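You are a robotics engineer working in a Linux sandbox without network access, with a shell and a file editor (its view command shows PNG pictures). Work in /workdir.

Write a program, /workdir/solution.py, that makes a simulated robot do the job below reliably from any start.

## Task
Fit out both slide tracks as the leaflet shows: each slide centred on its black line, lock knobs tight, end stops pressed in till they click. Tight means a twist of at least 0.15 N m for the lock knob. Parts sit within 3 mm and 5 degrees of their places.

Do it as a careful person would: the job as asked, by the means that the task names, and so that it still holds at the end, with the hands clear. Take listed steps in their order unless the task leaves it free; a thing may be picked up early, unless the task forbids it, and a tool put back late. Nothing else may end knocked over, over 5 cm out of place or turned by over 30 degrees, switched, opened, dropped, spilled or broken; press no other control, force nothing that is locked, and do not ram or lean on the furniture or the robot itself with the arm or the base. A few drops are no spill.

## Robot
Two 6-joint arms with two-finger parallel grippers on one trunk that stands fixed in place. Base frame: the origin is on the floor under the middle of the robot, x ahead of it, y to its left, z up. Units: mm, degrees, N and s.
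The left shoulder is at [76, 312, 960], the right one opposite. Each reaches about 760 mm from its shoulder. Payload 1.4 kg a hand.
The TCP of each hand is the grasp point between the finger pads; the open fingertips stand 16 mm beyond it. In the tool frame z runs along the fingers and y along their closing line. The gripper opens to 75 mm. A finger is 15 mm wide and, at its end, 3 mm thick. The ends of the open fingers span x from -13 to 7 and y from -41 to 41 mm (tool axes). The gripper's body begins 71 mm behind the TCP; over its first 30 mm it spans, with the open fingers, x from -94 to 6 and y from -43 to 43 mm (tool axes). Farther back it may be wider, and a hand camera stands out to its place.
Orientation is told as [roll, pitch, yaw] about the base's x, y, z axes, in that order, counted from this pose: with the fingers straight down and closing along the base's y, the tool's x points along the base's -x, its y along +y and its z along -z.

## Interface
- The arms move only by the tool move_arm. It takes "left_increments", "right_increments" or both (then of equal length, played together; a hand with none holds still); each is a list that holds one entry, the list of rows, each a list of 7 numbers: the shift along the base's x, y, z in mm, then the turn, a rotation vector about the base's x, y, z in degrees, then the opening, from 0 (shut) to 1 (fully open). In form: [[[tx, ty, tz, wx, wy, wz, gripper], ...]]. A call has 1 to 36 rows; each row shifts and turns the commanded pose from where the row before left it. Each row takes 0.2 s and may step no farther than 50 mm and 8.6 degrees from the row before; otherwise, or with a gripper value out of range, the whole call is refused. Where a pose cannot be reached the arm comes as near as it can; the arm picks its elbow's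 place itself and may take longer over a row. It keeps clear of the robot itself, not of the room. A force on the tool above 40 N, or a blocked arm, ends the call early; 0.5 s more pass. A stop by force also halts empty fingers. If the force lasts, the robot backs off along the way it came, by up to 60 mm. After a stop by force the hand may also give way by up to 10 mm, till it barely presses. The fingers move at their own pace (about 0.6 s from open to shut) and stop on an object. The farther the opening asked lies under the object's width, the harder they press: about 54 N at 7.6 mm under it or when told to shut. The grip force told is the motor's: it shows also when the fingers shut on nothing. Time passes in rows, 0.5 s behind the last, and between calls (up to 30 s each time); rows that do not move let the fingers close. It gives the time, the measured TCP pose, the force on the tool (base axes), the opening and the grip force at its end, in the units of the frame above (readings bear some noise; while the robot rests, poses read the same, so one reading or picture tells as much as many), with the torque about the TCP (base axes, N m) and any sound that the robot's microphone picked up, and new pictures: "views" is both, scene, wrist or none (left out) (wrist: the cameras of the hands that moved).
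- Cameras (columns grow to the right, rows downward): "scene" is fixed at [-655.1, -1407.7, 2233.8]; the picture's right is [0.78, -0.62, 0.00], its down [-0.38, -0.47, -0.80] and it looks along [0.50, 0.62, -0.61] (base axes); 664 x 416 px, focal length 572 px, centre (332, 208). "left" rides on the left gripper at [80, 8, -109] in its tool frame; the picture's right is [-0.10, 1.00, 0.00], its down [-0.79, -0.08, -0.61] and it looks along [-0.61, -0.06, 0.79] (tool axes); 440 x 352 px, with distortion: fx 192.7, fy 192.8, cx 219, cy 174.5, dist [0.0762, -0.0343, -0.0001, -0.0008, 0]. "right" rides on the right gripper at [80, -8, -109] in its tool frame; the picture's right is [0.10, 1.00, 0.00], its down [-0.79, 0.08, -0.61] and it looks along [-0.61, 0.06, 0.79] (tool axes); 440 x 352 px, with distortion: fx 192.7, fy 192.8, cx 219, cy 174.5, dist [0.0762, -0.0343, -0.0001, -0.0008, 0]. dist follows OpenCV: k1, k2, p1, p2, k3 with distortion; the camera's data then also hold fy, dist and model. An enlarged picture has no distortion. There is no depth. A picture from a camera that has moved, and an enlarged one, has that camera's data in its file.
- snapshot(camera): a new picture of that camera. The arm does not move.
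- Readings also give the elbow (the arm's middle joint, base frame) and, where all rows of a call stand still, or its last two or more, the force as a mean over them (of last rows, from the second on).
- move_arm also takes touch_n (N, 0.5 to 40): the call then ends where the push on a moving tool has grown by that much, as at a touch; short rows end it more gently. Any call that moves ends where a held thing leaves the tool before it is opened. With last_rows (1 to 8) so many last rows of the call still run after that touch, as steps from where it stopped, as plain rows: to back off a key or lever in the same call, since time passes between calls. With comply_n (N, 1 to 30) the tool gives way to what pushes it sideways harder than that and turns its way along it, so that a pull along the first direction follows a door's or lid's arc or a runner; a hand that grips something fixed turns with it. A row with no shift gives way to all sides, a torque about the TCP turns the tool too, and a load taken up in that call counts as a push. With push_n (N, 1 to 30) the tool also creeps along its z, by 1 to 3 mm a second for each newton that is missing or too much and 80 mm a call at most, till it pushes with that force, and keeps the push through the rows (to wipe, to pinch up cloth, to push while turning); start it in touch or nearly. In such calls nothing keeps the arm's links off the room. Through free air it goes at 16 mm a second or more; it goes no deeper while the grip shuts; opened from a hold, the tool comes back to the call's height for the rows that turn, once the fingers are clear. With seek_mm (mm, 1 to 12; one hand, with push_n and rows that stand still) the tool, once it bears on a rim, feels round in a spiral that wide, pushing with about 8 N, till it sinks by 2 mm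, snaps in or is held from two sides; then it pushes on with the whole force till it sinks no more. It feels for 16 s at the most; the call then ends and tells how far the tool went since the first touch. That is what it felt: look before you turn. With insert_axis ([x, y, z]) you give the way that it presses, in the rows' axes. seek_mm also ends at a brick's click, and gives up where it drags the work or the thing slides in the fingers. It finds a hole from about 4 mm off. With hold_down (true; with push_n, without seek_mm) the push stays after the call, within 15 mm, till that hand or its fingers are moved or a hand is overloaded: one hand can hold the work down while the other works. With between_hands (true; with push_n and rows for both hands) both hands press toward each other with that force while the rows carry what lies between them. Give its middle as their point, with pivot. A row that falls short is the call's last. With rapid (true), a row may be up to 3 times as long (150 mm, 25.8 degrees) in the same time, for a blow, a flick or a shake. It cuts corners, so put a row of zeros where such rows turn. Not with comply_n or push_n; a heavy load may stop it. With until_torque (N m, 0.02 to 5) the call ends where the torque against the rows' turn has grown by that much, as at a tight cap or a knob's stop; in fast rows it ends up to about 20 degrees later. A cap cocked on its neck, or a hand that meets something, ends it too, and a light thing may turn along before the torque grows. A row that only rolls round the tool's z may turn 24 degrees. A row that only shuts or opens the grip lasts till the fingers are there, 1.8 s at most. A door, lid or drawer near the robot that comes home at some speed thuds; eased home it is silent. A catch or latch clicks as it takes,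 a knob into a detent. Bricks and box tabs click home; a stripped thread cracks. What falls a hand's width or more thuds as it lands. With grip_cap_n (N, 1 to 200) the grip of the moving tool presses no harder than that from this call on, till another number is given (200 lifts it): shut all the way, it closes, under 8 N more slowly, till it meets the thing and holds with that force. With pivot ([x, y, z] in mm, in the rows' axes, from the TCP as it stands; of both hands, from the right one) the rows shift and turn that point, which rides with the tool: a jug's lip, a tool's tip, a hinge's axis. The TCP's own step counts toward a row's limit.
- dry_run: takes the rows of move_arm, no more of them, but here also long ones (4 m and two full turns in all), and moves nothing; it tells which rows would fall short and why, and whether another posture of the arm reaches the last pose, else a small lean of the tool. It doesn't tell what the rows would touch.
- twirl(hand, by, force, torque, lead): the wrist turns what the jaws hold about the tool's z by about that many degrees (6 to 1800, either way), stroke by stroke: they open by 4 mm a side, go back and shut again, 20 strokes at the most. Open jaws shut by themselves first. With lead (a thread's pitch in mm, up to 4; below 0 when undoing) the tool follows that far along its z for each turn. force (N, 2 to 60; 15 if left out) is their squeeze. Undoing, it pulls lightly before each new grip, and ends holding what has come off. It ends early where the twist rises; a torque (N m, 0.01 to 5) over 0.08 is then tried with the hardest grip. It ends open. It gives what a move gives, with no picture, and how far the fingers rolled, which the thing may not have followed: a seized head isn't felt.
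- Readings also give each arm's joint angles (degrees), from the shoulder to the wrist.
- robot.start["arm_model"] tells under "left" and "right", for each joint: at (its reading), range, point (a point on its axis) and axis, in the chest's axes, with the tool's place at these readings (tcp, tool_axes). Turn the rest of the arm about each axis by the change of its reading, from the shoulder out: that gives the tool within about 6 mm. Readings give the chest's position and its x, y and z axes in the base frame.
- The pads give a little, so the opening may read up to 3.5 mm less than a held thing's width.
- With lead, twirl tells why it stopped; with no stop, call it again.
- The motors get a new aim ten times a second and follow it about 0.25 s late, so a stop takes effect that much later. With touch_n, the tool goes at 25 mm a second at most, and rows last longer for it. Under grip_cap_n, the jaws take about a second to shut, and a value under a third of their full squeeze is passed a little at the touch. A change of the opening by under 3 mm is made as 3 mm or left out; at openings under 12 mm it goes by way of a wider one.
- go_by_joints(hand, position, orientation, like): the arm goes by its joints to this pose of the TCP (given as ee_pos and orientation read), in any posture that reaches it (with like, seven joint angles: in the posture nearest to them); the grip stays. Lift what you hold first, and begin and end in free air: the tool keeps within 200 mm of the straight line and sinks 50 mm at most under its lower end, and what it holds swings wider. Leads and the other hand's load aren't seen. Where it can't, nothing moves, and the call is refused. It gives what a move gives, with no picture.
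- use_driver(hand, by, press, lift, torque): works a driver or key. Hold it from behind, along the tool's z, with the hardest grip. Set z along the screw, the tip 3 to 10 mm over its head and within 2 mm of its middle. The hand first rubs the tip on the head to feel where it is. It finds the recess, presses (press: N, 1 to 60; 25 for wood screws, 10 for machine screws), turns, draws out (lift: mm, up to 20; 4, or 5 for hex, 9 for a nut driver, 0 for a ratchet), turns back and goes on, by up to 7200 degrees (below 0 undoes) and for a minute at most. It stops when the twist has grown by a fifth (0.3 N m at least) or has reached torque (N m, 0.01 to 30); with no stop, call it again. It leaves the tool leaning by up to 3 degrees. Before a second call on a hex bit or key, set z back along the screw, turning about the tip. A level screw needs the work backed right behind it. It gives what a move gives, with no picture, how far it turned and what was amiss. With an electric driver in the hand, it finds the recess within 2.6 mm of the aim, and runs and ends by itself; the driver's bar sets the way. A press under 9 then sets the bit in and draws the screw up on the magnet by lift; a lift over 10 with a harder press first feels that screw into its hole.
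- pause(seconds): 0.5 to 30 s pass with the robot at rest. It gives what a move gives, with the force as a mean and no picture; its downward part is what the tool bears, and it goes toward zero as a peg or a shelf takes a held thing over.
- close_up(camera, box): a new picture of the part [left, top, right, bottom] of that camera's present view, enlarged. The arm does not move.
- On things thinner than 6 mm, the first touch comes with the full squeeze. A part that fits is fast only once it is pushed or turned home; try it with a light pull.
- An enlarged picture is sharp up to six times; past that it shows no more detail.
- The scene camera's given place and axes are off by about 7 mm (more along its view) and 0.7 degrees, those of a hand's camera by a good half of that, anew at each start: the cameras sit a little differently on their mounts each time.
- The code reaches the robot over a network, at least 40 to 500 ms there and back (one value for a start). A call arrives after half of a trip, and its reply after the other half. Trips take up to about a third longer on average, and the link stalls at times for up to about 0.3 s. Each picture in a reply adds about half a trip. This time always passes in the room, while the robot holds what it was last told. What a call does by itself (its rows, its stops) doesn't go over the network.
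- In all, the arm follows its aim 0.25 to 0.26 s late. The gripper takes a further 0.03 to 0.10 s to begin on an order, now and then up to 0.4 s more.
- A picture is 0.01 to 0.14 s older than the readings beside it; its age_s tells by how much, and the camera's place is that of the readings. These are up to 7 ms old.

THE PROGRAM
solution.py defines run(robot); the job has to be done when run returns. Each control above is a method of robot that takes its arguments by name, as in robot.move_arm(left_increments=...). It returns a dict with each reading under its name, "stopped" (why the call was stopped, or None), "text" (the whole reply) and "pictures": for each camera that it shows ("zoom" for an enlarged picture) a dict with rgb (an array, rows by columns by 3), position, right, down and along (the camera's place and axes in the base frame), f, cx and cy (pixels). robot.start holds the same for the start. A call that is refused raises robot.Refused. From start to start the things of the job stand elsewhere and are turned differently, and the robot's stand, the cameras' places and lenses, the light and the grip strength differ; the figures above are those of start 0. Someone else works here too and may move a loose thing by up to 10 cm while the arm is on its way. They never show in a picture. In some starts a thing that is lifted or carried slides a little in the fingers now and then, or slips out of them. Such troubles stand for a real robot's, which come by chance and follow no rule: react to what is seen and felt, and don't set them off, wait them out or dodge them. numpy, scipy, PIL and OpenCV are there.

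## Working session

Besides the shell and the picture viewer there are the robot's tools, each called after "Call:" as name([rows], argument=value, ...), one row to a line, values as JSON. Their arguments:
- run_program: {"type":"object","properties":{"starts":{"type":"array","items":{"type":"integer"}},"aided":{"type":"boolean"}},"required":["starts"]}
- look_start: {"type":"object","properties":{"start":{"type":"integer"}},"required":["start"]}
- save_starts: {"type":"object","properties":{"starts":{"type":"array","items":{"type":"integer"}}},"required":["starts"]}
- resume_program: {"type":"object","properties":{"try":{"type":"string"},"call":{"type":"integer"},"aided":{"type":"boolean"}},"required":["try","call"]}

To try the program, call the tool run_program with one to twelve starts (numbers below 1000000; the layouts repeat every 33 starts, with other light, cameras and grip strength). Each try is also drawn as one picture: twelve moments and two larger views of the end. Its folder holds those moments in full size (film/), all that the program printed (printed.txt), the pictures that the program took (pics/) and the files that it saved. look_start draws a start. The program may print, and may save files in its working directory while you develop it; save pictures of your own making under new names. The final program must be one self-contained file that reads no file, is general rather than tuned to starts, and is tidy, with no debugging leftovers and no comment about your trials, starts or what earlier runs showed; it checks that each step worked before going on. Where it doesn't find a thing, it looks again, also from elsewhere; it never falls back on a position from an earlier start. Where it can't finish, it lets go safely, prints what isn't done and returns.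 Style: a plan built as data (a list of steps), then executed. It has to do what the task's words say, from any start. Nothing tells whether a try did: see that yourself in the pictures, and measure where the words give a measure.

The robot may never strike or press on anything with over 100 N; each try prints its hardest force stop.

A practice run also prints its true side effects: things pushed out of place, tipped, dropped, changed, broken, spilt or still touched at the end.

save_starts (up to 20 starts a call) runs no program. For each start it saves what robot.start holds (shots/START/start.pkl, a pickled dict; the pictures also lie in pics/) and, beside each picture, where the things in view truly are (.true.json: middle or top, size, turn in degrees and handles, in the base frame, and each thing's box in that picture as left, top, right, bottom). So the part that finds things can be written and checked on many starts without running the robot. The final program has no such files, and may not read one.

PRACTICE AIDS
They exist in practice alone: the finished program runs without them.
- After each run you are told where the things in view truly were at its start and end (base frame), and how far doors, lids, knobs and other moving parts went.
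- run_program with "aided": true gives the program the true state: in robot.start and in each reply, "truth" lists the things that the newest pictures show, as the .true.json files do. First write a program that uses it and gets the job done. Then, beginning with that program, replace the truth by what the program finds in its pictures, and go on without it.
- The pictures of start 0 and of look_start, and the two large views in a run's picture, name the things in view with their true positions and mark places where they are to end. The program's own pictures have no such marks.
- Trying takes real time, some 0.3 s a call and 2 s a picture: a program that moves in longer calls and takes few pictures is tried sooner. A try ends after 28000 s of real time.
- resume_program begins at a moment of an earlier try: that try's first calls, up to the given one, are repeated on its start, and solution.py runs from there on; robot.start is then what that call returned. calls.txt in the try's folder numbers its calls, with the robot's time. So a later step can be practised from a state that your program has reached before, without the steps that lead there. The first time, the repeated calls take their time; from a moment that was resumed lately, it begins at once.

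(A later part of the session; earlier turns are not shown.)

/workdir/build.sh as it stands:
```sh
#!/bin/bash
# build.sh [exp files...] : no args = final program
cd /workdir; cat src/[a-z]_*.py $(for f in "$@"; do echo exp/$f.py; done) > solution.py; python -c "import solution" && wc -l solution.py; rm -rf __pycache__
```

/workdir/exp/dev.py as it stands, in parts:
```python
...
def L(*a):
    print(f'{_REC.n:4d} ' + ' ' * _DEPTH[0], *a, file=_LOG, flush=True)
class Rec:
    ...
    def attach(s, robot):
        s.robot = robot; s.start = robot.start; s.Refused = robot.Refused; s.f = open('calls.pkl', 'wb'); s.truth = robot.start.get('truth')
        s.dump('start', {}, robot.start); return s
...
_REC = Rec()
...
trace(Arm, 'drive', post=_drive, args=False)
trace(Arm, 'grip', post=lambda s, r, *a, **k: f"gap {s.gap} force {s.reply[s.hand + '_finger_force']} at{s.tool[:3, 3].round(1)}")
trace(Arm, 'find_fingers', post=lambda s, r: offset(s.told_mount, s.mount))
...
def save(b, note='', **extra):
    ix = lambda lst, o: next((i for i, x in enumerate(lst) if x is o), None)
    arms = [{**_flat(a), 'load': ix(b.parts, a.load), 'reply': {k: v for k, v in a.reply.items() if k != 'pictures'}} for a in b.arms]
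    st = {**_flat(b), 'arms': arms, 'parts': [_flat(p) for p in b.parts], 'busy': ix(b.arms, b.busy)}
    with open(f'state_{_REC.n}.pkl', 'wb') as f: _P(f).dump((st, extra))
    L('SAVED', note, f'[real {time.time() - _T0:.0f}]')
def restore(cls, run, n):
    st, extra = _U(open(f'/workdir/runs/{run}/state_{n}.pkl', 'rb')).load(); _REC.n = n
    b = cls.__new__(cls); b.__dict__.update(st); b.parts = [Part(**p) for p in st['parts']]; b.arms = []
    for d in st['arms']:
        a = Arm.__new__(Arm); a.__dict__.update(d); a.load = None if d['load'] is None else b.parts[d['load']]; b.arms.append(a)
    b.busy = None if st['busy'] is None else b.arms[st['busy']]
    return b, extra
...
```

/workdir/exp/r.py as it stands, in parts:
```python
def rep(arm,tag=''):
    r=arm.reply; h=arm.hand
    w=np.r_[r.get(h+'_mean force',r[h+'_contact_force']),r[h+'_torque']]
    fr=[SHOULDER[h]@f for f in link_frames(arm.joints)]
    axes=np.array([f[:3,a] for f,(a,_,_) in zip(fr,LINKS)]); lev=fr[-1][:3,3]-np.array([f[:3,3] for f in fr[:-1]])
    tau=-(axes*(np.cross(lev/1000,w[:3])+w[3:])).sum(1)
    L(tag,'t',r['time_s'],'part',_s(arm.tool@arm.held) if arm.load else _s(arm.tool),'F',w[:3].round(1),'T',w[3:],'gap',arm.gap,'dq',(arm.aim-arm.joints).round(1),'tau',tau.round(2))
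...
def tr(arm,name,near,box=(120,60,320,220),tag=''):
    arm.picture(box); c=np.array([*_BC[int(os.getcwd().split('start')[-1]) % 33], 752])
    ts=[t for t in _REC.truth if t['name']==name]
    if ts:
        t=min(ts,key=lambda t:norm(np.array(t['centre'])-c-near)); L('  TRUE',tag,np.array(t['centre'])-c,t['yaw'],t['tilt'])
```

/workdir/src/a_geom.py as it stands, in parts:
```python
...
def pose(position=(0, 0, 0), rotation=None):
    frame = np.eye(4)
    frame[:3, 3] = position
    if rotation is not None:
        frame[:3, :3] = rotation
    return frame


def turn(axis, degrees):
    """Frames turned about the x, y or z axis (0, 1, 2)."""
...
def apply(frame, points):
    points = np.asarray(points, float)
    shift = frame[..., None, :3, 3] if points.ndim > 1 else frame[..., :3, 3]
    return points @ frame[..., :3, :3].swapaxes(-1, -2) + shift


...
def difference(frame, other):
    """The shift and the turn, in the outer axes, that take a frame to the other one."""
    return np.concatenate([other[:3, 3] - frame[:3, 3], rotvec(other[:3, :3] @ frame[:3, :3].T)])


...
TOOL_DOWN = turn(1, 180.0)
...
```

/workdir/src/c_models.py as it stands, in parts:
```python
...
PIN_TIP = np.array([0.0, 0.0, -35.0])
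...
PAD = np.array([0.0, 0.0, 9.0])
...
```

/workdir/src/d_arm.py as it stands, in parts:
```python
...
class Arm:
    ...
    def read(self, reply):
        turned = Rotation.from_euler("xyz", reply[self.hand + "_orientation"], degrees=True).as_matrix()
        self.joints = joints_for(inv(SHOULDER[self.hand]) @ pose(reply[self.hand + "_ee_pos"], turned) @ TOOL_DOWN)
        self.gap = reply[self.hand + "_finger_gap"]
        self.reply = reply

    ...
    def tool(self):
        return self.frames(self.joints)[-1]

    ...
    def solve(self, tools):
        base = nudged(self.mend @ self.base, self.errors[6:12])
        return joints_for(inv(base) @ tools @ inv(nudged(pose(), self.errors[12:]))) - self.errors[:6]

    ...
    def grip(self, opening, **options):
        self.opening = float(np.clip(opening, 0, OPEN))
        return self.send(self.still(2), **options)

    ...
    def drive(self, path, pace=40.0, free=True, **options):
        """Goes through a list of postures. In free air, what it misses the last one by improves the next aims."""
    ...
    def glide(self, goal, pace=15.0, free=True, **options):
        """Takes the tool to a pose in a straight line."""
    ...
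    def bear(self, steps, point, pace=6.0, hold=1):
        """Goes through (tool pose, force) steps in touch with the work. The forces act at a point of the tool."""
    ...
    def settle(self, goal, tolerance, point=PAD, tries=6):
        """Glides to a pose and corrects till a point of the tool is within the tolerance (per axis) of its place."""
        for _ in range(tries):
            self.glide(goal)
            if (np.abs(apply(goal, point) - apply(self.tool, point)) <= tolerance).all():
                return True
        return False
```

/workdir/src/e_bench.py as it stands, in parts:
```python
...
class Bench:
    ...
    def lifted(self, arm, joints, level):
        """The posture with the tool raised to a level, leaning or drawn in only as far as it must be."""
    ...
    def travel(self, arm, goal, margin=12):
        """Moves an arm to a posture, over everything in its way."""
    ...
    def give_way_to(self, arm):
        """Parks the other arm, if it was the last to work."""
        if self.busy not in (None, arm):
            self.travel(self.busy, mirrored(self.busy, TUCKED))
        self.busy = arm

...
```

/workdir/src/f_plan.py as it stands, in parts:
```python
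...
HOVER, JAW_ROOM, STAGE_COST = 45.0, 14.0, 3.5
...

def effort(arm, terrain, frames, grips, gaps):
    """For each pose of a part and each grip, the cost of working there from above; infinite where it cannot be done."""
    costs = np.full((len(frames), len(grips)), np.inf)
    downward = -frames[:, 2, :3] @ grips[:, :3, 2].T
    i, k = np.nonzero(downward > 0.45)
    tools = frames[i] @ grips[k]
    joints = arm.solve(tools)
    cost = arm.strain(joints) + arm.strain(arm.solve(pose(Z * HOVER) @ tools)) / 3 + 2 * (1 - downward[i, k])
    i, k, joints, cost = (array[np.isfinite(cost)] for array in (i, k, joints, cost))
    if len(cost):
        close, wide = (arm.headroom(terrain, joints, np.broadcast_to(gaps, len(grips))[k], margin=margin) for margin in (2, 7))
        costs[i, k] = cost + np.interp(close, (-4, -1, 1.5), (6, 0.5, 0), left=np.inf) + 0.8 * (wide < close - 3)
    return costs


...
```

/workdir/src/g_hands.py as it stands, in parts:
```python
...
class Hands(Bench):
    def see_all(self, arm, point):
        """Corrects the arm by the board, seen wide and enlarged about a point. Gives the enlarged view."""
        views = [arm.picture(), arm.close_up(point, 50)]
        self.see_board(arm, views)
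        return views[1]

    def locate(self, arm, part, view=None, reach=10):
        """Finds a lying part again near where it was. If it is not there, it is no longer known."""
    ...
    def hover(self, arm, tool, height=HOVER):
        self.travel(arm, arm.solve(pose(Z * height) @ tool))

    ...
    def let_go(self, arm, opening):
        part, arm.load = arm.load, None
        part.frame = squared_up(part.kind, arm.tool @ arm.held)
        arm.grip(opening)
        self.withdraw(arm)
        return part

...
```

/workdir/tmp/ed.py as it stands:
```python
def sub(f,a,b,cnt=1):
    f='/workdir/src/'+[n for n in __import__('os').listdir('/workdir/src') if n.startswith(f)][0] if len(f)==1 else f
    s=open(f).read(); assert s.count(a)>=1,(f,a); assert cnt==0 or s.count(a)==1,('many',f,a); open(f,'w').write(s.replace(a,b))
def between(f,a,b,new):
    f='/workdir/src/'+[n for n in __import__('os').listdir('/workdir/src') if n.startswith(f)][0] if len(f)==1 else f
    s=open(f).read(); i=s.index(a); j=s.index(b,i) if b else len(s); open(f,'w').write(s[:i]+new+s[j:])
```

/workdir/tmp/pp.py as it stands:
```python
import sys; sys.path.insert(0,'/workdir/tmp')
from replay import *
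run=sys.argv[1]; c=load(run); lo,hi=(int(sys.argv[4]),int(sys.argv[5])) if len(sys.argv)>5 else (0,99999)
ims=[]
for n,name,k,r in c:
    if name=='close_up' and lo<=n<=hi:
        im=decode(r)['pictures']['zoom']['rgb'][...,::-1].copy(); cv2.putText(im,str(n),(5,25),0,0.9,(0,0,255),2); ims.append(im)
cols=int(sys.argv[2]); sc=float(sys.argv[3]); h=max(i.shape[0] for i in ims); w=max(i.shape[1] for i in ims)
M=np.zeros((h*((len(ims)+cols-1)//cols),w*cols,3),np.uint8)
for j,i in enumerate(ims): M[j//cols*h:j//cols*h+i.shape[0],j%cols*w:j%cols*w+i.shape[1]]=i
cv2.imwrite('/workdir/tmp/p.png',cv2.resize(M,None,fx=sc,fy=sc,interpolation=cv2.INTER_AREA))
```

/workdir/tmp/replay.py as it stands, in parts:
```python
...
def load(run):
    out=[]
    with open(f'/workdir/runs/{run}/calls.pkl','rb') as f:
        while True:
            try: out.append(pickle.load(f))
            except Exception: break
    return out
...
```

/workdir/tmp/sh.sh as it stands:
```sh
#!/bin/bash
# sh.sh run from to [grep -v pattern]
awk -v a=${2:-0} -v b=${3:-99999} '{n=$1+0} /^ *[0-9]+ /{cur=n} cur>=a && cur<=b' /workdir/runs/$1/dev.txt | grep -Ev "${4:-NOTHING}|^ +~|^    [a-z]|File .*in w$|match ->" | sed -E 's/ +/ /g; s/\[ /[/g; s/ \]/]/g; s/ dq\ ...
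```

```bash
cd /workdir; cat > exp/k3.py <<'E'
def run(robot):
    _REC.attach(robot); b,ex=restore(Fitter,'017_start1',213); arm=b.arms[1]
    try:
        tip=apply(arm.held,PIN_TIP); R=arm.tool[:3,:3]; N=(-48,-20,50)
        hole=apply(arm.tool,tip)+[-1.3,-1.5,0]; hole[2]=31.5
        def at(dz,dx=0,dy=0): return pose(hole+[dx,dy,dz],R)@pose(-tip)
        def look(tag):
            L(tag,'tip',apply(arm.tool,tip)-hole); tr(arm,'lock knob',N,(175,80,265,152))
        arm.settle(at(3),(0.8,0.8,1.5),tip); look('over')
        arm.glide(at(-3),pace=3,free=False); look('-3'); rep(arm)
        arm.glide(at(-8),pace=3,free=False); look('-8'); rep(arm)
        arm.bear([(at(-8),-3*Z)],tip,hold=2); look('3N'); rep(arm)
        save(b,'in?',hole=hole)
    except Exception: L(traceback.format_exc())
E
./build.sh dev r k3
```

```text
1613 solution.py
```

Call:
resume_program(try="017_start1", call=213, aided=true)

```text
start 1: the program ran to its end; ended at 446 s after 8 calls; force stops 0; side effects: track knob1 is still touched; picture: runs/019_start1/film.png
truly, at the start (base frame, mm): snap slide middle [353.0, -298.0, 752.0], turned -95.0 degrees; hinge car middle [391.0, -221.0, 762.0], turned 42.0 degrees; eye slide middle [528.0, -456.0, 760.0], turned -33.0 degrees; snap slide middle [414.0, -460.0, 752.0], turned -140.0 degrees; hinge car middle [405.0, -379.0, 762.0], turned 22.0 degrees; eye slide middle [636.0, -348.0, 760.0], turned -76.0 degrees; lock knob middle [637.0, 364.0, 752.0], turned 74.0 degrees; lock knob middle [693.0, 260.0, 752.0], turned 75.0 degrees; end stop middle [422.0, 96.0, 751.0], turned 139.0 degrees; end stop middle [490.0, 256.0, 751.0], turned -148.0 degrees; end stop middle [548.0, 230.0, 751.0], turned 146.0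 degrees; end stop middle [558.0, 335.0, 751.0], turned -123.0 degrees
truly, at the end (base frame, mm): snap slide middle [353.0, -298.0, 752.0], turned -95.0 degrees; hinge car middle [511.0, -51.0, 774.0], turned -90.0 degrees; eye slide middle [528.0, -456.0, 760.0], turned -33.0 degrees; snap slide middle [414.0, -460.0, 752.0], turned -140.0 degrees; hinge car middle [405.0, -379.0, 762.0], turned 22.0 degrees; eye slide middle [636.0, -348.0, 760.0], turned -76.0 degrees; lock knob middle [511.0, -70.0, 798.0], turned 68.0 degrees; slide track leaflet middle [779.0, -39.0, 873.0], turned -89.0 degrees; hood bow middle [540.0, -579.0, 836.0], turned 0.0 degrees; hood bow middle [540.0, -651.0, 836.0], turned 0.0 degrees; thumb nut middle [378.0, -800.0, 750.0], turned -90.0 degrees
```

```bash
cd /workdir; W=150 bash tmp/sh.sh 019_start1 0 999;  python tmp/pp.py 019_start1 4 0.7
```

```text
 214 dr l t437.4 q[-32. 51. 74. 14. 42. 45.] dp[0.6 0.6 0.6] at[-47. -16. 75.] F[1.5, 0.0, 1.0] gap23.2
 214 settle -> True 
 214 over tip [0.71 0.51 3.62]
 215 TRUE [-46. -18. 56.] 69.0 1
 216 dr l t440.3 q[-32. 52. 74. 13. 42. 45.] dp[0.1 -0.1 1.4] at[-47.5 -16.7 69.7] F[0.2, -0.7, 2.2] gap23.2
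 216 -3 tip [0.24 -0.2 -1.62]
 217 TRUE [-46. -19. 52.] 69.0 1
 217 t 440.3 part [-47.2 -24.6 64.3][0.5 0.8 -90.] F [0.2 -0.7 2.2] T [0.05 0.03 -0.01] gap 23.2 dq [-0.3 0.9 0.7 -0.3 -0.6 -0.3] tau [0.25 1.25 0.88 
 218 dr l t442.7 q[-32. 52. 75. 12. 42. 45.] dp[-1.1 -1. 3.8] at[-48.7 -17.6 67.2] F[1.3, 0.1, 1.5] gap23.2
 218 -8 tip [-0.93 -1.18 -4.14]
 219 TRUE [-49. -20. 46.] 68.0 1
 219 t 442.7 part [-49.1 -24.5 58.8][0.3 0.9 -90.2] F [1.3 0.1 1.5] T [-0.02 0.03 -0.01] gap 23.2 dq [-0.1 0.9 0.4 -0.4 -0.8 0.1] tau [-0.53 0.96 0.81
 220 3N tip [-2.34 -0.54 -7.35]
 221 TRUE [-49. -20. 46.] 68.0 0
 221 t 445.1 part [-49.5 -24.4 58.4][0.2 1.1 -90.2] F [-0.5 0.4 2.4] T [-0.13 0.04 -0.05] gap 23.2 dq [-0. 1.2 0.5 1.7 -1.7 0.] tau [0.03 1.29 0.69 0.
 221 SAVED in? [real 13]
```

View /workdir/tmp/p.png

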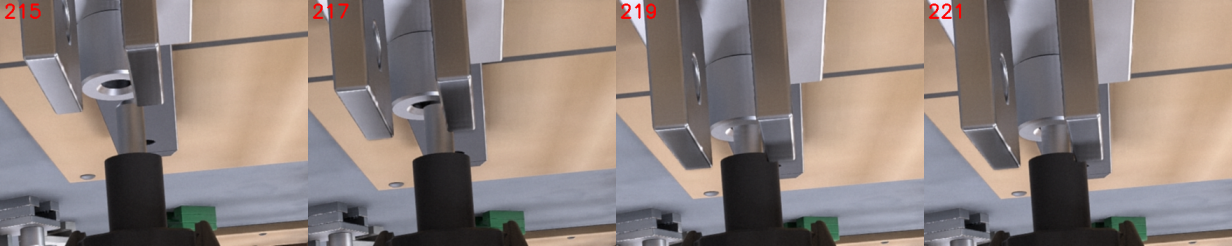

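```bash
cd /workdir; cat > exp/k4.py <<'E'
def run(robot):
    _REC.attach(robot); b,ex=restore(Fitter,'019_start1',221); arm=b.arms[1]
    try:
        tip=apply(arm.held,PIN_TIP); N=(-48,-20,50)
        arm.bear([(arm.tool,0*Z)],tip)
        knob=b.let_go(arm,40); tr(arm,'lock knob',N,(150,20,290,132))
        knob.frame=pose([-48,-20,60])
        arm=b.arms[0]; b.give_way_to(arm); arm.opening=40.0
        def at(a,dz=0): return pose(knob.frame[:3,3]+Z*(dz+3))@turn(2,a)@TOOL_DOWN@pose(-PAD)
        b.hover(arm,at(30),30)
        b.locate(arm,knob,b.see_all(arm,knob.middle))
        arm.settle(at(80,25),3); arm.settle(at(80),1.0)
        save(b,'at knob')
        for i in range(6):
            arm.grip(0,grip_cap_n=20); rep(arm,'gripped')
            for a in (40,0,-50):
                arm.glide(at(a),pace=25,free=False); rep(arm,f'a{a}')
            tr(arm,'lock knob',N,(150,70,290,182))
            arm.grip(36); arm.glide(at(80),pace=25)
        save(b,'turned')
    except Exception: L(traceback.format_exc())
E
./build.sh dev r k4
```

```text
1620 solution.py
```

Call:
resume_program(try="019_start1", call=221, aided=true)

```text
start 1: the program ran to its end; ended at 458 s after 5 calls; force stops 0; side effects: none; picture: runs/020_start1/film.png
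truly, at the start (base frame, mm): snap slide middle [353.0, -298.0, 752.0], turned -95.0 degrees; hinge car middle [391.0, -221.0, 762.0], turned 42.0 degrees; eye slide middle [528.0, -456.0, 760.0], turned -33.0 degrees; snap slide middle [414.0, -460.0, 752.0], turned -140.0 degrees; hinge car middle [405.0, -379.0, 762.0], turned 22.0 degrees; eye slide middle [636.0, -348.0, 760.0], turned -76.0 degrees; lock knob middle [637.0, 364.0, 752.0], turned 74.0 degrees; lock knob middle [693.0, 260.0, 752.0], turned 75.0 degrees; end stop middle [422.0, 96.0, 751.0], turned 139.0 degrees; end stop middle [490.0, 256.0, 751.0], turned -148.0 degrees; end stop middle [548.0, 230.0, 751.0], turned 146.0 degrees; end stop middle [558.0, 335.0, 751.0], turned -123.0 degrees
truly, at the end (base frame, mm): snap slide middle [353.0, -298.0, 752.0], turned -95.0 degrees; hinge car middle [511.0, -51.0, 774.0], turned -90.0 degrees; eye slide middle [528.0, -456.0, 760.0], turned -33.0 degrees; snap slide middle [414.0, -460.0, 752.0], turned -140.0 degrees; hinge car middle [405.0, -379.0, 762.0], turned 22.0 degrees; eye slide middle [636.0, -348.0, 760.0], turned -76.0 degrees; lock knob middle [637.0, 364.0, 752.0], turned 74.0 degrees; lock knob middle [511.0, -70.0, 798.0], turned 68.0 degrees; hood bow middle [540.0, -579.0, 836.0], turned 0.0 degrees; hood bow middle [540.0, -651.0, 836.0], turned 0.0 degrees; thumb nut middle [378.0, -800.0, 750.0], turned -90.0 degrees
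```

```bash
cd /workdir; W=170 bash tmp/sh.sh 020_start1 0 999 " dr |drive| grip ";  python tmp/pp.py 020_start1 4 0.6
```

```text
 225 TRUE [-49. -20. 46.] 68.0 0
 226 Traceback (most recent call last):
 File "solution.py", line 1609, in run
 File "solution.py", line 1301, in hover
 File "solution.py", line 928, in travel
<run_path>.Trouble: the right arm has no free way
```

View /workdir/tmp/p.png

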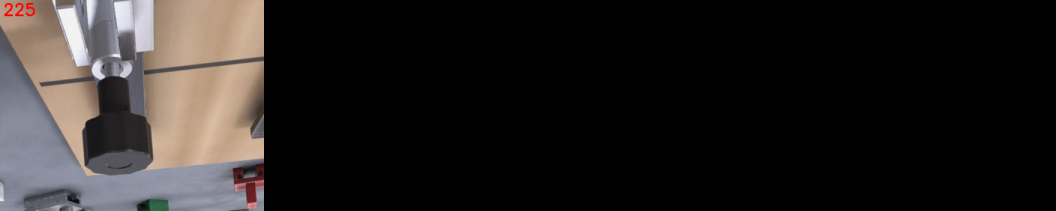

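```bash
cd /workdir; python - <<'E'
exec(open('/workdir/tmp/ed.py').read())
sub('f','def effort(arm, terrain, frames, grips, gaps):','def effort(arm, terrain, frames, grips, gaps, hover=HOVER):')
sub('f','arm.solve(pose(Z * HOVER) @ tools)','arm.solve(pose(Z * hover) @ tools)')
E
cat > exp/k4.py <<'E'
TWISTS = np.array([pose(Z * 2) @ turn(1, lean) @ TOOL_DOWN @ pose(-PAD) for lean in np.arange(-45, 46, 5)])
def plan_twist(self, knob):
    frames, terrain = knob.frame @ turn(2, -np.arange(0, 360, 10)), self.terrain([knob])
    costs = np.hstack([effort(arm, terrain, frames, TWISTS, 40, hover=8) + 0.5 * (arm is not self.busy) for arm in self.arms])
    spans = np.arange(1, 15)
    totals = np.maximum.accumulate([np.maximum(costs, np.roll(costs, -span, axis=0)) for span in spans]) + 30 / spans[:, None, None]
    span, first, choice = np.unravel_index(totals.argmin(), totals.shape)
    arm, index = divmod(choice, len(TWISTS))
    L('twist',arm,'lean',index*5-45,'span',span+1,totals.min())
    return self.arms[arm], np.roll(frames, -first, axis=0)[:span + 2] @ TWISTS[index]
def run(robot):
    _REC.attach(robot); b,ex=restore(Fitter,'019_start1',221); arm=b.arms[1]
    try:
        tip=apply(arm.held,PIN_TIP); N=(-48,-20,50)
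        arm.bear([(arm.tool,0*Z)],tip)
        knob=b.let_go(arm,40)
        knob.frame=pose([-48,-20,60])
        arm,tools=plan_twist(b,knob); b.give_way_to(arm); arm.opening=40.0
        mid=tools[len(tools)//2]
        b.travel(arm,b.lifted(arm,arm.solve(mid),mid[2,3]+30)); f0=knob.frame
        b.locate(arm,knob,b.see_all(arm,knob.middle))
        tools=pose((knob.frame[:3,3]-f0[:3,3])*[1,1,0])@tools
        arm.glide(tools[len(tools)//2]); arm.drive(arm.solve(tools[:len(tools)//2][::-1]),25); arm.settle(tools[0],1.2,tries=3)
        save(b,'at knob',tools=tools)
        for i in range(7):
            arm.grip(0,grip_cap_n=15); rep(arm,'gripped')
            arm.drive(arm.solve(tools[1:]),25,free=False); rep(arm,'turned'); L('lag',difference(arm.tool,tools[-1]), arm.reply[arm.hand+'_finger_force'])
            tr(arm,'lock knob',N,(150,70,290,182))
            arm.grip(36); arm.drive(arm.solve(tools[::-1][1:]),25)
        save(b,'turned',tools=tools)
    except Exception: L(traceback.format_exc())
E
./build.sh dev r k4
```

```text
1630 solution.py
```

Call:
resume_program(try="019_start1", call=221, aided=true)

```text
start 1: the program ran to its end; ended at 606 s after 45 calls; force stops 0; side effects: none; picture: runs/021_start1/film.png
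truly, at the start (base frame, mm): snap slide middle [353.0, -298.0, 752.0], turned -95.0 degrees; hinge car middle [391.0, -221.0, 762.0], turned 42.0 degrees; eye slide middle [528.0, -456.0, 760.0], turned -33.0 degrees; snap slide middle [414.0, -460.0, 752.0], turned -140.0 degrees; hinge car middle [405.0, -379.0, 762.0], turned 22.0 degrees; eye slide middle [636.0, -348.0, 760.0], turned -76.0 degrees; lock knob middle [637.0, 364.0, 752.0], turned 74.0 degrees; lock knob middle [693.0, 260.0, 752.0], turned 75.0 degrees; end stop middle [422.0, 96.0, 751.0], turned 139.0 degrees; end stop middle [490.0, 256.0, 751.0], turned -148.0 degrees; end stop middle [548.0, 230.0, 751.0], turned 146.0 degrees; end stop middle [558.0, 335.0, 751.0], turned -123.0 degrees
truly, at the end (base frame, mm): snap slide middle [353.0, -298.0, 752.0], turned -95.0 degrees; hinge car middle [512.0, -50.0, 774.0], turned -91.0 degrees; eye slide middle [528.0, -456.0, 760.0], turned -33.0 degrees; snap slide middle [414.0, -460.0, 752.0], turned -140.0 degrees; hinge car middle [405.0, -379.0, 762.0], turned 22.0 degrees; eye slide middle [636.0, -348.0, 760.0], turned -76.0 degrees; lock knob middle [637.0, 364.0, 752.0], turned 74.0 degrees; lock knob middle [512.0, -69.0, 795.0], turned -180.0 degrees; end stop middle [422.0, 96.0, 751.0], turned 139.0 degrees; end stop middle [490.0, 256.0, 751.0], turned -148.0 degrees; end stop middle [548.0, 230.0, 751.0], turned 146.0 degrees; slide track leaflet middle [779.0, -39.0, 873.0], turned -89.0 degrees
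```

```bash
cd /workdir; W=170 bash tmp/sh.sh 021_start1 0 999 " dr |drive| grip ";  python tmp/pp.py 021_start1 5 0.5
```

```text
 224 twist 0 lean -25 span 14 3.630241568783843
 228 note right Fit(0.87,1341,[-12.2 -70. 230.5][-59.6 -118.3 -71.3])  mend at tool [-0.32 -0.66 -0.01 -0.05 -0.05 -0.12]
 228 locate right <lock knob [-48. -20. 60.][0. 0. 0.]> View -> True <lock knob [-47.2 -18.9 58.9][0. 0. 0.]> last 0.74/85 TRUTH d[1.8 1.1 -1.1] yaw 68.0 tilt 0
 231 settle -> True 
 231 SAVED at knob [real 19]
 232 gripped t 475.3 part [-47.4 -22.2 70.][-123.8 104.1 27.6] F [-1. 0.2 -0.1] T [0.01 -0.04 -0.03] gap 24.6 dq [-0.2 -0.7 0.3 -0.1 -0.3 -0.4] tau [-0.28 -0.14 -0.22 -0.
 233 turned t 482.5 part [-47.8 -20. 69.1][53.5 146.3 -12.5] F [-4.1 -3.9 -0.1] T [0.05 -0.1 0.06] gap 23.7 dq [0.5 0.3 0.3 -0.2 -0.2 0.5] tau [0.77 -0.71 -1.45 -1.23 -0.
 233 lag [-2.3 3.49 1.03 0.53 0.08 0.26] 15.3
 234 TRUE [-48. -20. 46.] -64.0 0
 237 gripped t 493.8 part [-46.2 -23.5 69.1][-124. 104. 27.2] F [-4. -1.4 0.] T [-0.03 -0.04 -0.02] gap 24.2 dq [-0.1 0.7 -0.3 0.1 -0.5 -0.2] tau [-0.25 -0.55 -1.12 -1.01
 238 turned t 501.2 part [-49.9 -18.3 68.9][53.3 147.2 -12.] F [0. -2. 0.5] T [0.03 0.01 0.08] gap 24.2 dq [0.4 0.6 -0.2 -0.1 0.6 0.7] tau [0.82 0.11 -0.14 -0.23 -0.27 0.
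 238 lag [-0.22 1.8 1.26 -0.02 -0.5 -0.1] 13.1
 239 TRUE [-48. -19. 45.] 157.0 0
 242 gripped t 512.9 part [-46.5 -22.6 69.5][-124. 103.9 27.7] F [-4. -1.3 0.] T [-0.01 -0.02 -0.02] gap 24.6 dq [-0.1 0.6 -0.1 -0.2 -0.3 -0.] tau [-0.31 -0.56 -1.11 -1. 
 243 turned t 520.2 part [-49.3 -18.2 69.1][52.7 147. -12.2] F [-3.7 -1.8 0.4] T [0. -0.03 0.05] gap 24.6 dq [0.3 0.5 -0.2 0.1 0.2 1.1] tau [-0.09 -0.36 -1.02 -0.97 0.02 
 243 lag [-0.79 1.78 1.05 0.31 -0.24 -0.45] 14.1
 244 TRUE [-48. -19. 45.] 17.0 0
 247 gripped t 532.1 part [-46.7 -22. 70.][-124. 103.9 27.7] F [-4. -1. -0.2] T [-0.02 -0.02 -0.03] gap 25.1 dq [-0.2 0.5 0.1 -0.2 -0.2 -0.] tau [-0.44 -0.64 -1.14 -0.99 
 248 turned t 539.3 part [-49.4 -18.2 69.6][53.1 146.8 -11.9] F [-4.4 -4.3 -0.7] T [-0.02 0. 0.07] gap 25.1 dq [0.4 1. -1.1 0.7 0.3 0.8] tau [0.86 -1.18 -1.87 -1.47 -0.27
 248 lag [-0.68 1.69 0.52 0.08 -0.07 -0.17] 14.5
 249 TRUE [-48. -19. 45.] -122.0 0
 252 gripped t 551.0 part [-46.2 -22.4 70.3][-123.9 104.1 27.9] F [-5.5 -2. 0.] T [0.02 -0.05 -0.01] gap 25.3 dq [-0.2 0.4 0.4 -0.4 -0.3 -0.3] tau [-0.35 -0.75 -1.51 -1.3
 253 turned t 558.2 part [-50.1 -17.3 69.7][52.9 146.8 -12.2] F [-4.5 -4.7 -0.1] T [0.07 0.03 0.07] gap 25.1 dq [0.2 0.8 -0.5 0.2 0.1 0.7] tau [1.01 -0.91 -1.77 -1.51 -0.
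 253 lag [0.03 0.87 0.45 0.29 -0.1 -0.29] 14.7
 254 TRUE [-48. -19. 44.] 98.0 0
 257 gripped t 570.0 part [-46.2 -22.5 70.5][-124. 104. 27.8] F [-4.7 -1.5 -0.1] T [0.02 -0.04 -0.06] gap 25.3 dq [-0.2 0.3 0.5 -0.6 -0.3 -0.1] tau [-0.33 -0.69 -1.3 -1.1
 258 turned t 577.3 part [-50.2 -17.2 69.5][52.9 146.8 -12.] F [-4.4 -4.2 -0.7] T [0.06 -0.01 0.05] gap 25.3 dq [0.2 0.7 -0.4 0.1 0.1 0.8] tau [0.82 -1.13 -1.81 -1.41 -0.
 258 lag [0.14 0.78 0.64 0.21 -0.05 -0.33] 14.2
 259 TRUE [-48. -19. 44.] -41.0 0
 262 gripped t 588.9 part [-46. -22.4 70.1][-123.8 104.1 28.] F [-0.7 0. 1.1] T [-0.06 -0.02 0.01] gap 25.1 dq [-0.1 0. 1. -1. -0.2 -0.2] tau [-0.18 0.42 0.09 -0.16 0.02 
 263 turned t 596.1 part [-49.9 -17.7 69.6][52.5 146.8 -11.7] F [-4.7 -4.1 0.] T [-0.01 -0.04 0.07] gap 25.1 dq [0.3 0.7 -0.4 0.5 0.3 1.2] tau [0.69 -0.83 -1.7 -1.46 -0.2
 263 lag [-0.24 1.2 0.6 0.08 0.06 -0.61] 14.3
 264 TRUE [-48. -19. 43.] -180.0 0
 266 SAVED turned [real 121]
```

View /workdir/tmp/p.png

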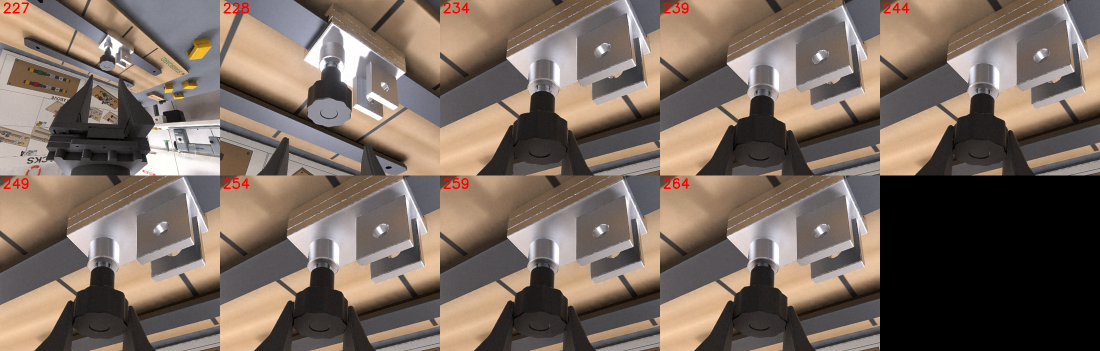

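```bash
cd /workdir; cat > exp/k5.py <<'E'
def run(robot):
    _REC.attach(robot); b,ex=restore(Fitter,'021_start1',266); arm=b.arms[0]; tools=ex['tools']; N=(-48,-20,50)
    try:
        for i in range(8):
            arm.grip(0,grip_cap_n=15)
            arm.drive(arm.solve(tools[1:]),25,free=False); rep(arm,'turned'); L('lag',difference(arm.tool,tools[-1]), arm.reply[arm.hand+'_finger_force'])
            tr(arm,'lock knob',N,(150,70,290,182))
            arm.grip(36); arm.drive(arm.solve(tools[::-1][1:]),25)
            save(b,'turned',tools=tools)
    except Exception: L(traceback.format_exc())
E
./build.sh dev r k5
```

```text
1609 solution.py
```

Call:
resume_program(try="021_start1", call=266, aided=true)

```text
start 1: the program ran to its end; ended at 757 s after 40 calls; force stops 0; side effects: none; picture: runs/022_start1/film.png
truly, at the start (base frame, mm): snap slide middle [353.0, -298.0, 752.0], turned -95.0 degrees; hinge car middle [391.0, -221.0, 762.0], turned 42.0 degrees; eye slide middle [528.0, -456.0, 760.0], turned -33.0 degrees; snap slide middle [414.0, -460.0, 752.0], turned -140.0 degrees; hinge car middle [405.0, -379.0, 762.0], turned 22.0 degrees; eye slide middle [636.0, -348.0, 760.0], turned -76.0 degrees; lock knob middle [637.0, 364.0, 752.0], turned 74.0 degrees; lock knob middle [693.0, 260.0, 752.0], turned 75.0 degrees; end stop middle [422.0, 96.0, 751.0], turned 139.0 degrees; end stop middle [490.0, 256.0, 751.0], turned -148.0 degrees; end stop middle [548.0, 230.0, 751.0], turned 146.0 degrees; end stop middle [558.0, 335.0, 751.0], turned -123.0 degrees
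truly, at the end (base frame, mm): snap slide middle [353.0, -298.0, 752.0], turned -95.0 degrees; hinge car middle [512.0, -51.0, 774.0], turned -91.0 degrees; eye slide middle [528.0, -456.0, 760.0], turned -33.0 degrees; snap slide middle [414.0, -460.0, 752.0], turned -140.0 degrees; hinge car middle [405.0, -379.0, 762.0], turned 22.0 degrees; eye slide middle [636.0, -348.0, 760.0], turned -76.0 degrees; lock knob middle [637.0, 364.0, 752.0], turned 74.0 degrees; lock knob middle [512.0, -70.0, 792.0], turned 162.0 degrees; end stop middle [422.0, 96.0, 751.0], turned 139.0 degrees; end stop middle [490.0, 256.0, 751.0], turned -148.0 degrees; end stop middle [548.0, 230.0, 751.0], turned 146.0 degrees; slide track leaflet middle [779.0, -39.0, 873.0], turned -89.0 degrees
```

```bash
cd /workdir; W=190 bash tmp/sh.sh 022_start1 0 999 " dr |drive| grip |SAVED";  python tmp/pp.py 022_start1 4 0.5
```

```text
 268 turned t 615.0 part [-49.6 -17.8 69.8][53.2 146.5 -11.9] F [0.5 -0.4 0.4] T [-0.07 0.05 0.1] gap 24.8 dq [0.3 0.4 0.3 -0.1 0.1 0.6] tau [0.2 0.15 0.09 -0.02 -0.13 0.13]
 268 lag [-0.46 1.29 0.31 0.13 0.14 -0.11] 14.8
 269 TRUE [-48. -18. 43.] 41.0 0
 273 turned t 634.1 part [-51. -16.9 69.7][52.7 147. -11.4] F [-4.2 -2.9 -0.1] T [0.02 -0.01 0.07] gap 24.4 dq [0.2 0.8 -0.6 0.6 0.5 1.] tau [0.26 -0.74 -1.45 -1.22 -0.06 0.27]
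 273 lag [0.87 0.41 0.5 -0.19 0.01 -0.6] 13.1
 274 TRUE [-48. -19. 43.] -99.0 0
 278 turned t 653.0 part [-50.7 -17.2 69.6][53. 147.2 -11.6] F [-4. -3.5 0.] T [0.04 -0.02 0.05] gap 23.9 dq [0.3 0.6 -0.1 0.1 0.7 0.9] tau [0.6 -0.69 -1.43 -1.23 -0.16 0.26]
 278 lag [0.63 0.7 0.53 -0.23 -0.33 -0.43] 12.2
 279 TRUE [-48. -19. 42.] 120.0 0
 283 turned t 671.8 part [-50.1 -17.7 69.3][53. 146.8 -11.8] F [-4.7 -2.7 0.1] T [0.02 -0.04 0.08] gap 23.7 dq [0.3 0.4 0.1 0.1 0.3 0.8] tau [0.05 -0.67 -1.46 -1.27 -0.01 0.28]
 283 lag [0.05 1.2 0.81 0.01 -0.02 -0.32] 10.7
 284 TRUE [-48. -19. 42.] -18.0 0
 288 turned t 690.7 part [-50.7 -17.1 69.7][52.8 146.9 -11.7] F [-5.4 -4.2 0.] T [0.07 -0.04 0.04] gap 23.7 dq [0.2 0.4 0.1 0.1 0.3 0.8] tau [0.6 -0.88 -1.84 -1.58 -0.13 0.3]
 288 lag [0.55 0.59 0.42 0.01 -0.02 -0.42] 12.1
 289 TRUE [-48. -19. 42.] -153.0 0
 293 turned t 709.6 part [-50.1 -17.6 69.3][53.1 147.1 -11.8] F [-1. -1.1 -0.3] T [0.03 0.02 0.07] gap 23.7 dq [0.4 0.2 0.4 -0.1 0.5 0.8] tau [0.19 -0.35 -0.48 -0.35 -0.03 0.13]
 293 lag [0.01 1.1 0.84 -0.1 -0.31 -0.28] 11.4
 294 TRUE [-48. -19. 41.] 71.0 0
 298 turned t 728.5 part [-49.7 -18. 69.][52.7 147.1 -11.9] F [-5.4 -5.2 -0.6] T [0.01 -0.02 0.07] gap 23.7 dq [0.4 0.3 0.1 0.2 0.5 1.2] tau [1.03 -1.29 -2.18 -1.76 -0.3 0.38]
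 298 lag [-0.38 1.5 1.13 0.04 -0.28 -0.54] 11.2
 299 TRUE [-48. -19. 41.] -63.0 0
 303 turned t 747.4 part [-49.9 -18.1 69.5][53.2 147.1 -11.7] F [-5.2 -3.1 -0.2] T [0.07 -0.02 0.08] gap 23.7 dq [0.4 0.2 0.5 -0.3 0.6 0.8] tau [0.12 -0.89 -1.7 -1.42 0.03 0.3]
 303 lag [-0.18 1.61 0.62 -0.17 -0.25 -0.22] 10.7
 304 TRUE [-48. -19. 41.] 162.0 1
```

View /workdir/tmp/p.png

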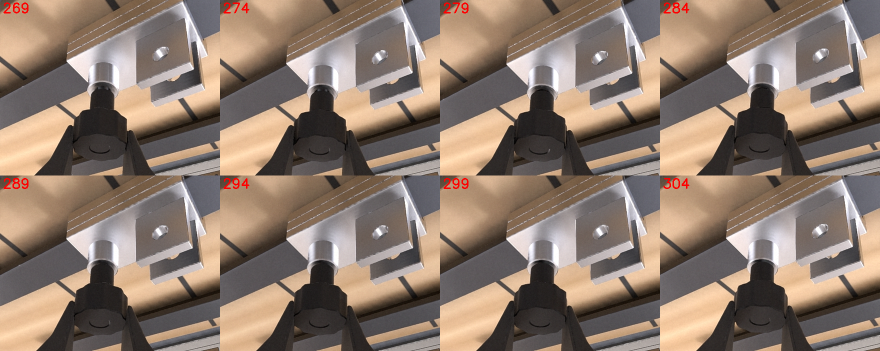

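```bash
cd /workdir; sed -i "s/restore(Fitter,'021_start1',266)/restore(Fitter,'022_start1',306)/; s/tools=ex\['tools'\];/tools=pose(-5.5*Z)@ex['tools']; arm.settle(tools[0],1.2,tries=3);/; s/range(8)/range(5)/" exp/k5.py; ./build.sh dev r k5
```

```text
1609 solution.py
```

Call:
resume_program(try="022_start1", call=306, aided=true)

```text
start 1: the program ran to its end; ended at 855 s after 27 calls; force stops 0; side effects: none; picture: runs/023_start1/film.png
truly, at the start (base frame, mm): snap slide middle [353.0, -298.0, 752.0], turned -95.0 degrees; hinge car middle [391.0, -221.0, 762.0], turned 42.0 degrees; eye slide middle [528.0, -456.0, 760.0], turned -33.0 degrees; snap slide middle [414.0, -460.0, 752.0], turned -140.0 degrees; hinge car middle [405.0, -379.0, 762.0], turned 22.0 degrees; eye slide middle [636.0, -348.0, 760.0], turned -76.0 degrees; lock knob middle [637.0, 364.0, 752.0], turned 74.0 degrees; lock knob middle [693.0, 260.0, 752.0], turned 75.0 degrees; end stop middle [422.0, 96.0, 751.0], turned 139.0 degrees; end stop middle [490.0, 256.0, 751.0], turned -148.0 degrees; end stop middle [548.0, 230.0, 751.0], turned 146.0 degrees; end stop middle [558.0, 335.0, 751.0], turned -123.0 degrees
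truly, at the end (base frame, mm): snap slide middle [353.0, -298.0, 752.0], turned -95.0 degrees; hinge car middle [512.0, -46.0, 774.0], turned -91.0 degrees; eye slide middle [528.0, -456.0, 760.0], turned -33.0 degrees; snap slide middle [414.0, -460.0, 752.0], turned -140.0 degrees; hinge car middle [405.0, -379.0, 762.0], turned 22.0 degrees; eye slide middle [636.0, -348.0, 760.0], turned -76.0 degrees; lock knob middle [637.0, 364.0, 752.0], turned 74.0 degrees; lock knob middle [512.0, -65.0, 792.0], turned 68.0 degrees; end stop middle [422.0, 96.0, 751.0], turned 139.0 degrees; end stop middle [490.0, 256.0, 751.0], turned -148.0 degrees; end stop middle [548.0, 230.0, 751.0], turned 146.0 degrees; end stop middle [558.0, 335.0, 751.0], turned -123.0 degrees; slide track leaflet middle [779.0, -39.0, 873.0], turned -89.0 degrees
```

```bash
cd /workdir; W=190 bash tmp/sh.sh 023_start1 0 999 " dr |drive| grip ";  python tmp/pp.py 023_start1 5 0.5
```

```text
 308 settle -> True 
 310 turned t 769.8 part [-50.1 -17.7 65.4][52.9 147. -11.8] F [-1.4 -2. 0.] T [0.04 0.06 0.07] gap 24.2 dq [0.3 0.2 0.9 -0.7 0.5 1.1] tau [0.51 -0.35 -0.66 -0.57 -0.11 0.18]
 310 lag [0.05 1.24 -0.78 -0.03 -0.23 -0.38] 11.6
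 311 TRUE [-48. -19. 40.] 68.0 0
 313 SAVED turned [real 142]
 315 turned t 788.9 part [-49.4 -18.6 65.][52.9 147. -11.8] F [-3.9 -3.2 0.4] T [0.03 0. 0.04] gap 24.2 dq [0.5 -0.1 1.3 -0.9 0.5 1.2] tau [0.51 -0.51 -1.3 -1.19 -0.14 0.24]
 315 lag [-0.66 2.16 -0.39 -0.03 -0.23 -0.38] 11.1
 316 TRUE [-48. -19. 40.] 68.0 0
 318 SAVED turned [real 158]
 320 >> move_arm {'stopped': 'stopped in row 25 (right hand): the held thing left the tool; the commanded pose is now the measured one', 'stopped in row 25 (right hand)': 'the held thing lef
 320 turned t 807.9 part [-34.6 -22.4 72.9][20.3 150.1 -4.1] F [0.1 -0.3 0.2] T [0.02 -0.03 0.] gap 0.0 dq [0. 0. 0. 0. 0. 0.] tau [0.16 0.13 0.08 0.03 -0.05 -0.]
 320 lag [-15.51 5.95 -8.25 0.99 3.6 -24.75] 33.0
 321 TRUE [-49. -17. 40.] 69.0 0
 323 SAVED turned [real 173]
 325 >> move_arm {'stopped': 'stopped in row 25 (right hand): the held thing left the tool; the commanded pose is now the measured one', 'stopped in row 25 (right hand)': 'the held thing lef
 325 turned t 826.3 part [-38.1 -20.2 70.7][19.1 151.2 -2.8] F [0.6 -2.1 1.8] T [0. -0.07 0.07] gap 12.4 dq [0. 0. 0. 0. 0. 0.] tau [1.04 0.89 0.44 0.04 -0.41 0.14]
 325 lag [-12.01 3.69 -6.03 -0.01 2.96 -25.87] 0.7
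 326 TRUE [-49. -16. 40.] 69.0 0
 328 SAVED turned [real 188]
 330 turned t 845.6 part [-50.4 -14.2 63.6][52.5 147.2 -11.3] F [-2.8 -1.8 0.4] T [0.08 0.01 0.17] gap 24.2 dq [0.1 0.5 -0.4 0.5 0.7 1.2] tau [-0.02 -0.26 -0.81 -0.77 0.05 0.27]
 330 lag [0.27 -2.26 1.11 -0.31 -0.15 -0.81] 11.4
 331 TRUE [-48. -15. 40.] 68.0 0
 333 SAVED turned [real 204]
```

View /workdir/tmp/p.png

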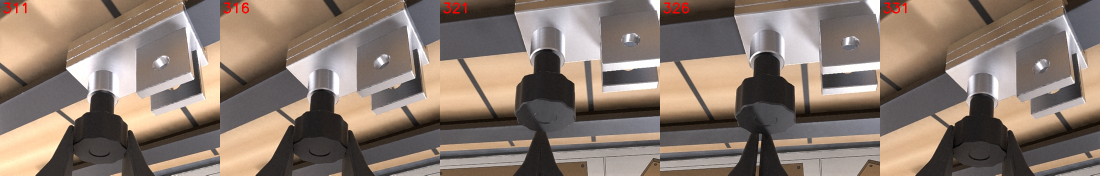

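```bash
cd /workdir; cat > exp/k6.py <<'E'
def run(robot):
    _REC.attach(robot); b,ex=restore(Fitter,'023_start1',313); arm=b.arms[0]; tools=ex['tools']; N=(-48,-20,50)
    try:
        arm.drive(arm.solve(tools[1:6]),25); arm.settle(pose(-2*Z)@tools[5],1.0,tries=3)
        arm.grip(0,grip_cap_n=200); rep(arm,'gripped'); T0=arm.tool; c=apply(T0,PAD)
        for a in (1,2,3,4,5,6,8,10,12,15,18,22,26):
            g=pose(c)@turn(2,-a)@pose(-c)@T0
            arm.bear([(g,0*Z)],PAD,hold=2)
            L(a,'went',difference(T0,arm.tool),'T',arm.reply['right_torque'],arm.gap,arm.reply['right_finger_force'])
            if a in (3,6,10,15,26): tr(arm,'lock knob',N,(150,70,290,182))
        arm.bear([(arm.tool,0*Z)],PAD); arm.grip(36); tr(arm,'lock knob',N,(150,70,290,182))
    except Exception: L(traceback.format_exc())
E
./build.sh dev r k6
```

```text
1611 solution.py
```

Call:
resume_program(try="023_start1", call=313, aided=true)

```text
start 1: the program ran to its end; ended at 819 s after 26 calls; force stops 0; side effects: none; picture: runs/024_start1/film.png
truly, at the start (base frame, mm): snap slide middle [353.0, -298.0, 752.0], turned -95.0 degrees; hinge car middle [391.0, -221.0, 762.0], turned 42.0 degrees; eye slide middle [528.0, -456.0, 760.0], turned -33.0 degrees; snap slide middle [414.0, -460.0, 752.0], turned -140.0 degrees; hinge car middle [405.0, -379.0, 762.0], turned 22.0 degrees; eye slide middle [636.0, -348.0, 760.0], turned -76.0 degrees; lock knob middle [637.0, 364.0, 752.0], turned 74.0 degrees; lock knob middle [693.0, 260.0, 752.0], turned 75.0 degrees; end stop middle [422.0, 96.0, 751.0], turned 139.0 degrees; end stop middle [490.0, 256.0, 751.0], turned -148.0 degrees; end stop middle [548.0, 230.0, 751.0], turned 146.0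 degrees; end stop middle [558.0, 335.0, 751.0], turned -123.0 degrees
truly, at the end (base frame, mm): snap slide middle [353.0, -298.0, 752.0], turned -95.0 degrees; hinge car middle [512.0, -50.0, 774.0], turned -91.0 degrees; eye slide middle [528.0, -456.0, 760.0], turned -33.0 degrees; snap slide middle [414.0, -460.0, 752.0], turned -140.0 degrees; hinge car middle [405.0, -379.0, 762.0], turned 22.0 degrees; eye slide middle [636.0, -348.0, 760.0], turned -76.0 degrees; lock knob middle [637.0, 364.0, 752.0], turned 74.0 degrees; lock knob middle [512.0, -69.0, 792.0], turned 68.0 degrees; end stop middle [422.0, 96.0, 751.0], turned 139.0 degrees; end stop middle [490.0, 256.0, 751.0], turned -148.0 degrees; end stop middle [548.0, 230.0, 751.0], turned 146.0 degrees; end stop middle [558.0, 335.0, 751.0], turned -123.0 degrees; slide track leaflet middle [779.0, -39.0, 873.0], turned -89.0 degrees
```

```bash
cd /workdir; W=190 bash tmp/sh.sh 024_start1 0 999 " dr |drive| grip "; cat runs/024_start1/printed.txt; ls runs/024_start1; python - <<'E'
import sys; sys.path.insert(0,'/workdir/tmp')
from replay import *
c=load('024_start1'); print([t for t in c[-1][3]['truth'] if t['name'] in('lock knob','hinge car')])
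E
```

```text
 317 settle -> False 
 318 gripped t 788.9 part [-49.6 -22.9 61.2][-66.3 142.2 14.7] F [2.3 0.8 0.1] T [-0.07 0. -0.01] gap 23.7 dq [0. -0.8 1.3 -0.6 -0.4 0.2] tau [0.16 0.4 0.79 0.56 -0.11 0.06]
 319 1 went [0.02 -0.39 -0.02 -0.09 0.2 -0.16] T [0.03, -0.07, 0.04] 23.7 55.2
 320 2 went [0.25 -0.36 0.07 -0.16 0.4 -1.02] T [0.04, -0.05, 0.06] 23.7 54.7
 321 3 went [-0.15 0.06 0.17 -0.08 0.47 -1.58] T [0.03, 0.0, 0.11] 23.7 55.2
 322 TRUE [-48. -20. 40.] 68.0 1
 323 4 went [-0.15 -0.04 0.07 -0.07 0.48 -1.88] T [-0.01, 0.04, 0.25] 23.5 55.3
 324 5 went [-0.25 0.08 0.07 -0.13 0.54 -2.38] T [0.07, 0.0, 0.34] 23.5 55.3
 325 6 went [-0.14 -0.11 0.08 -0.11 0.55 -2.88] T [0.04, -0.02, 0.45] 23.5 55.0
 326 TRUE [-48. -20. 40.] 68.0 1
 327 8 went [-0.43 0.13 0.07 -0.29 0.61 -3.93] T [0.06, -0.05, 0.62] 23.2 55.1
 328 10 went [-0.44 0.17 0.08 -0.5 0.48 -5.06] T [0.02, -0.01, 0.78] 23.2 54.9
 329 TRUE [-48. -20. 40.] 67.0 0
 330 12 went [-0.53 0.11 -0.02 -0.79 0.42 -6.18] T [0.06, -0.04, 0.9] 23.2 55.5
 331 15 went [-0.55 0.36 -0.08 -0.9 0.1 -7.95] T [0.1, 0.1, 1.13] 23.5 55.2
 332 TRUE [-48. -20. 40.] 67.0 0
 333 18 went [-0.13 0.45 -0.15 -0.91 0.03 -11.73] T [0.03, 0.17, 0.95] 23.7 54.6
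 334 22 went [-0.47 1.46 -0.14 -0.7 0.31 -16.44] T [0.06, 0.07, 0.87] 24.4 55.2
 335 26 went [-0.8 1.47 -0.25 -0.75 0.47 -20.98] T [0.13, 0.04, 0.8] 24.6 55.2
 336 TRUE [-48. -20. 40.] 67.0 0
 339 TRUE [-48. -19. 40.] 68.0 0
calls.pkl
calls.txt
dev.txt
film
film.png
pics
printed.txt
solution.py
[{'name': 'hinge car', 'centre': [512.0, -50.0, 774.0], 'size': [62.0, 34.0, 44.0], 'yaw': -91.0, 'tilt': 0, 'foot_top_z': [752.0, 796.0]}, {'name': 'hinge car', 'centre': [405.0, -379.0, 762.0], 'size': [62.0, 34.0, 44.0], 'yaw': 22.0, 'tilt': 0, 'foot_top_z': [740.0, 784.0]}, {'name': 'lock knob', 'centre': [637.0, 364.0, 752.0], 'size': [26.0, 26.0, 42.0], 'yaw': 74.0, 'tilt': 90, 'foot_top_z': [735.0, 769.0]}, {'name': 'lock knob', 'centre': [512.0, -69.0, 792.0], 'size': [26.0, 26.0, 42.0], 'yaw': 68.0, 'tilt': 0, 'foot_top_z': [771.0, 813.0]}]
```

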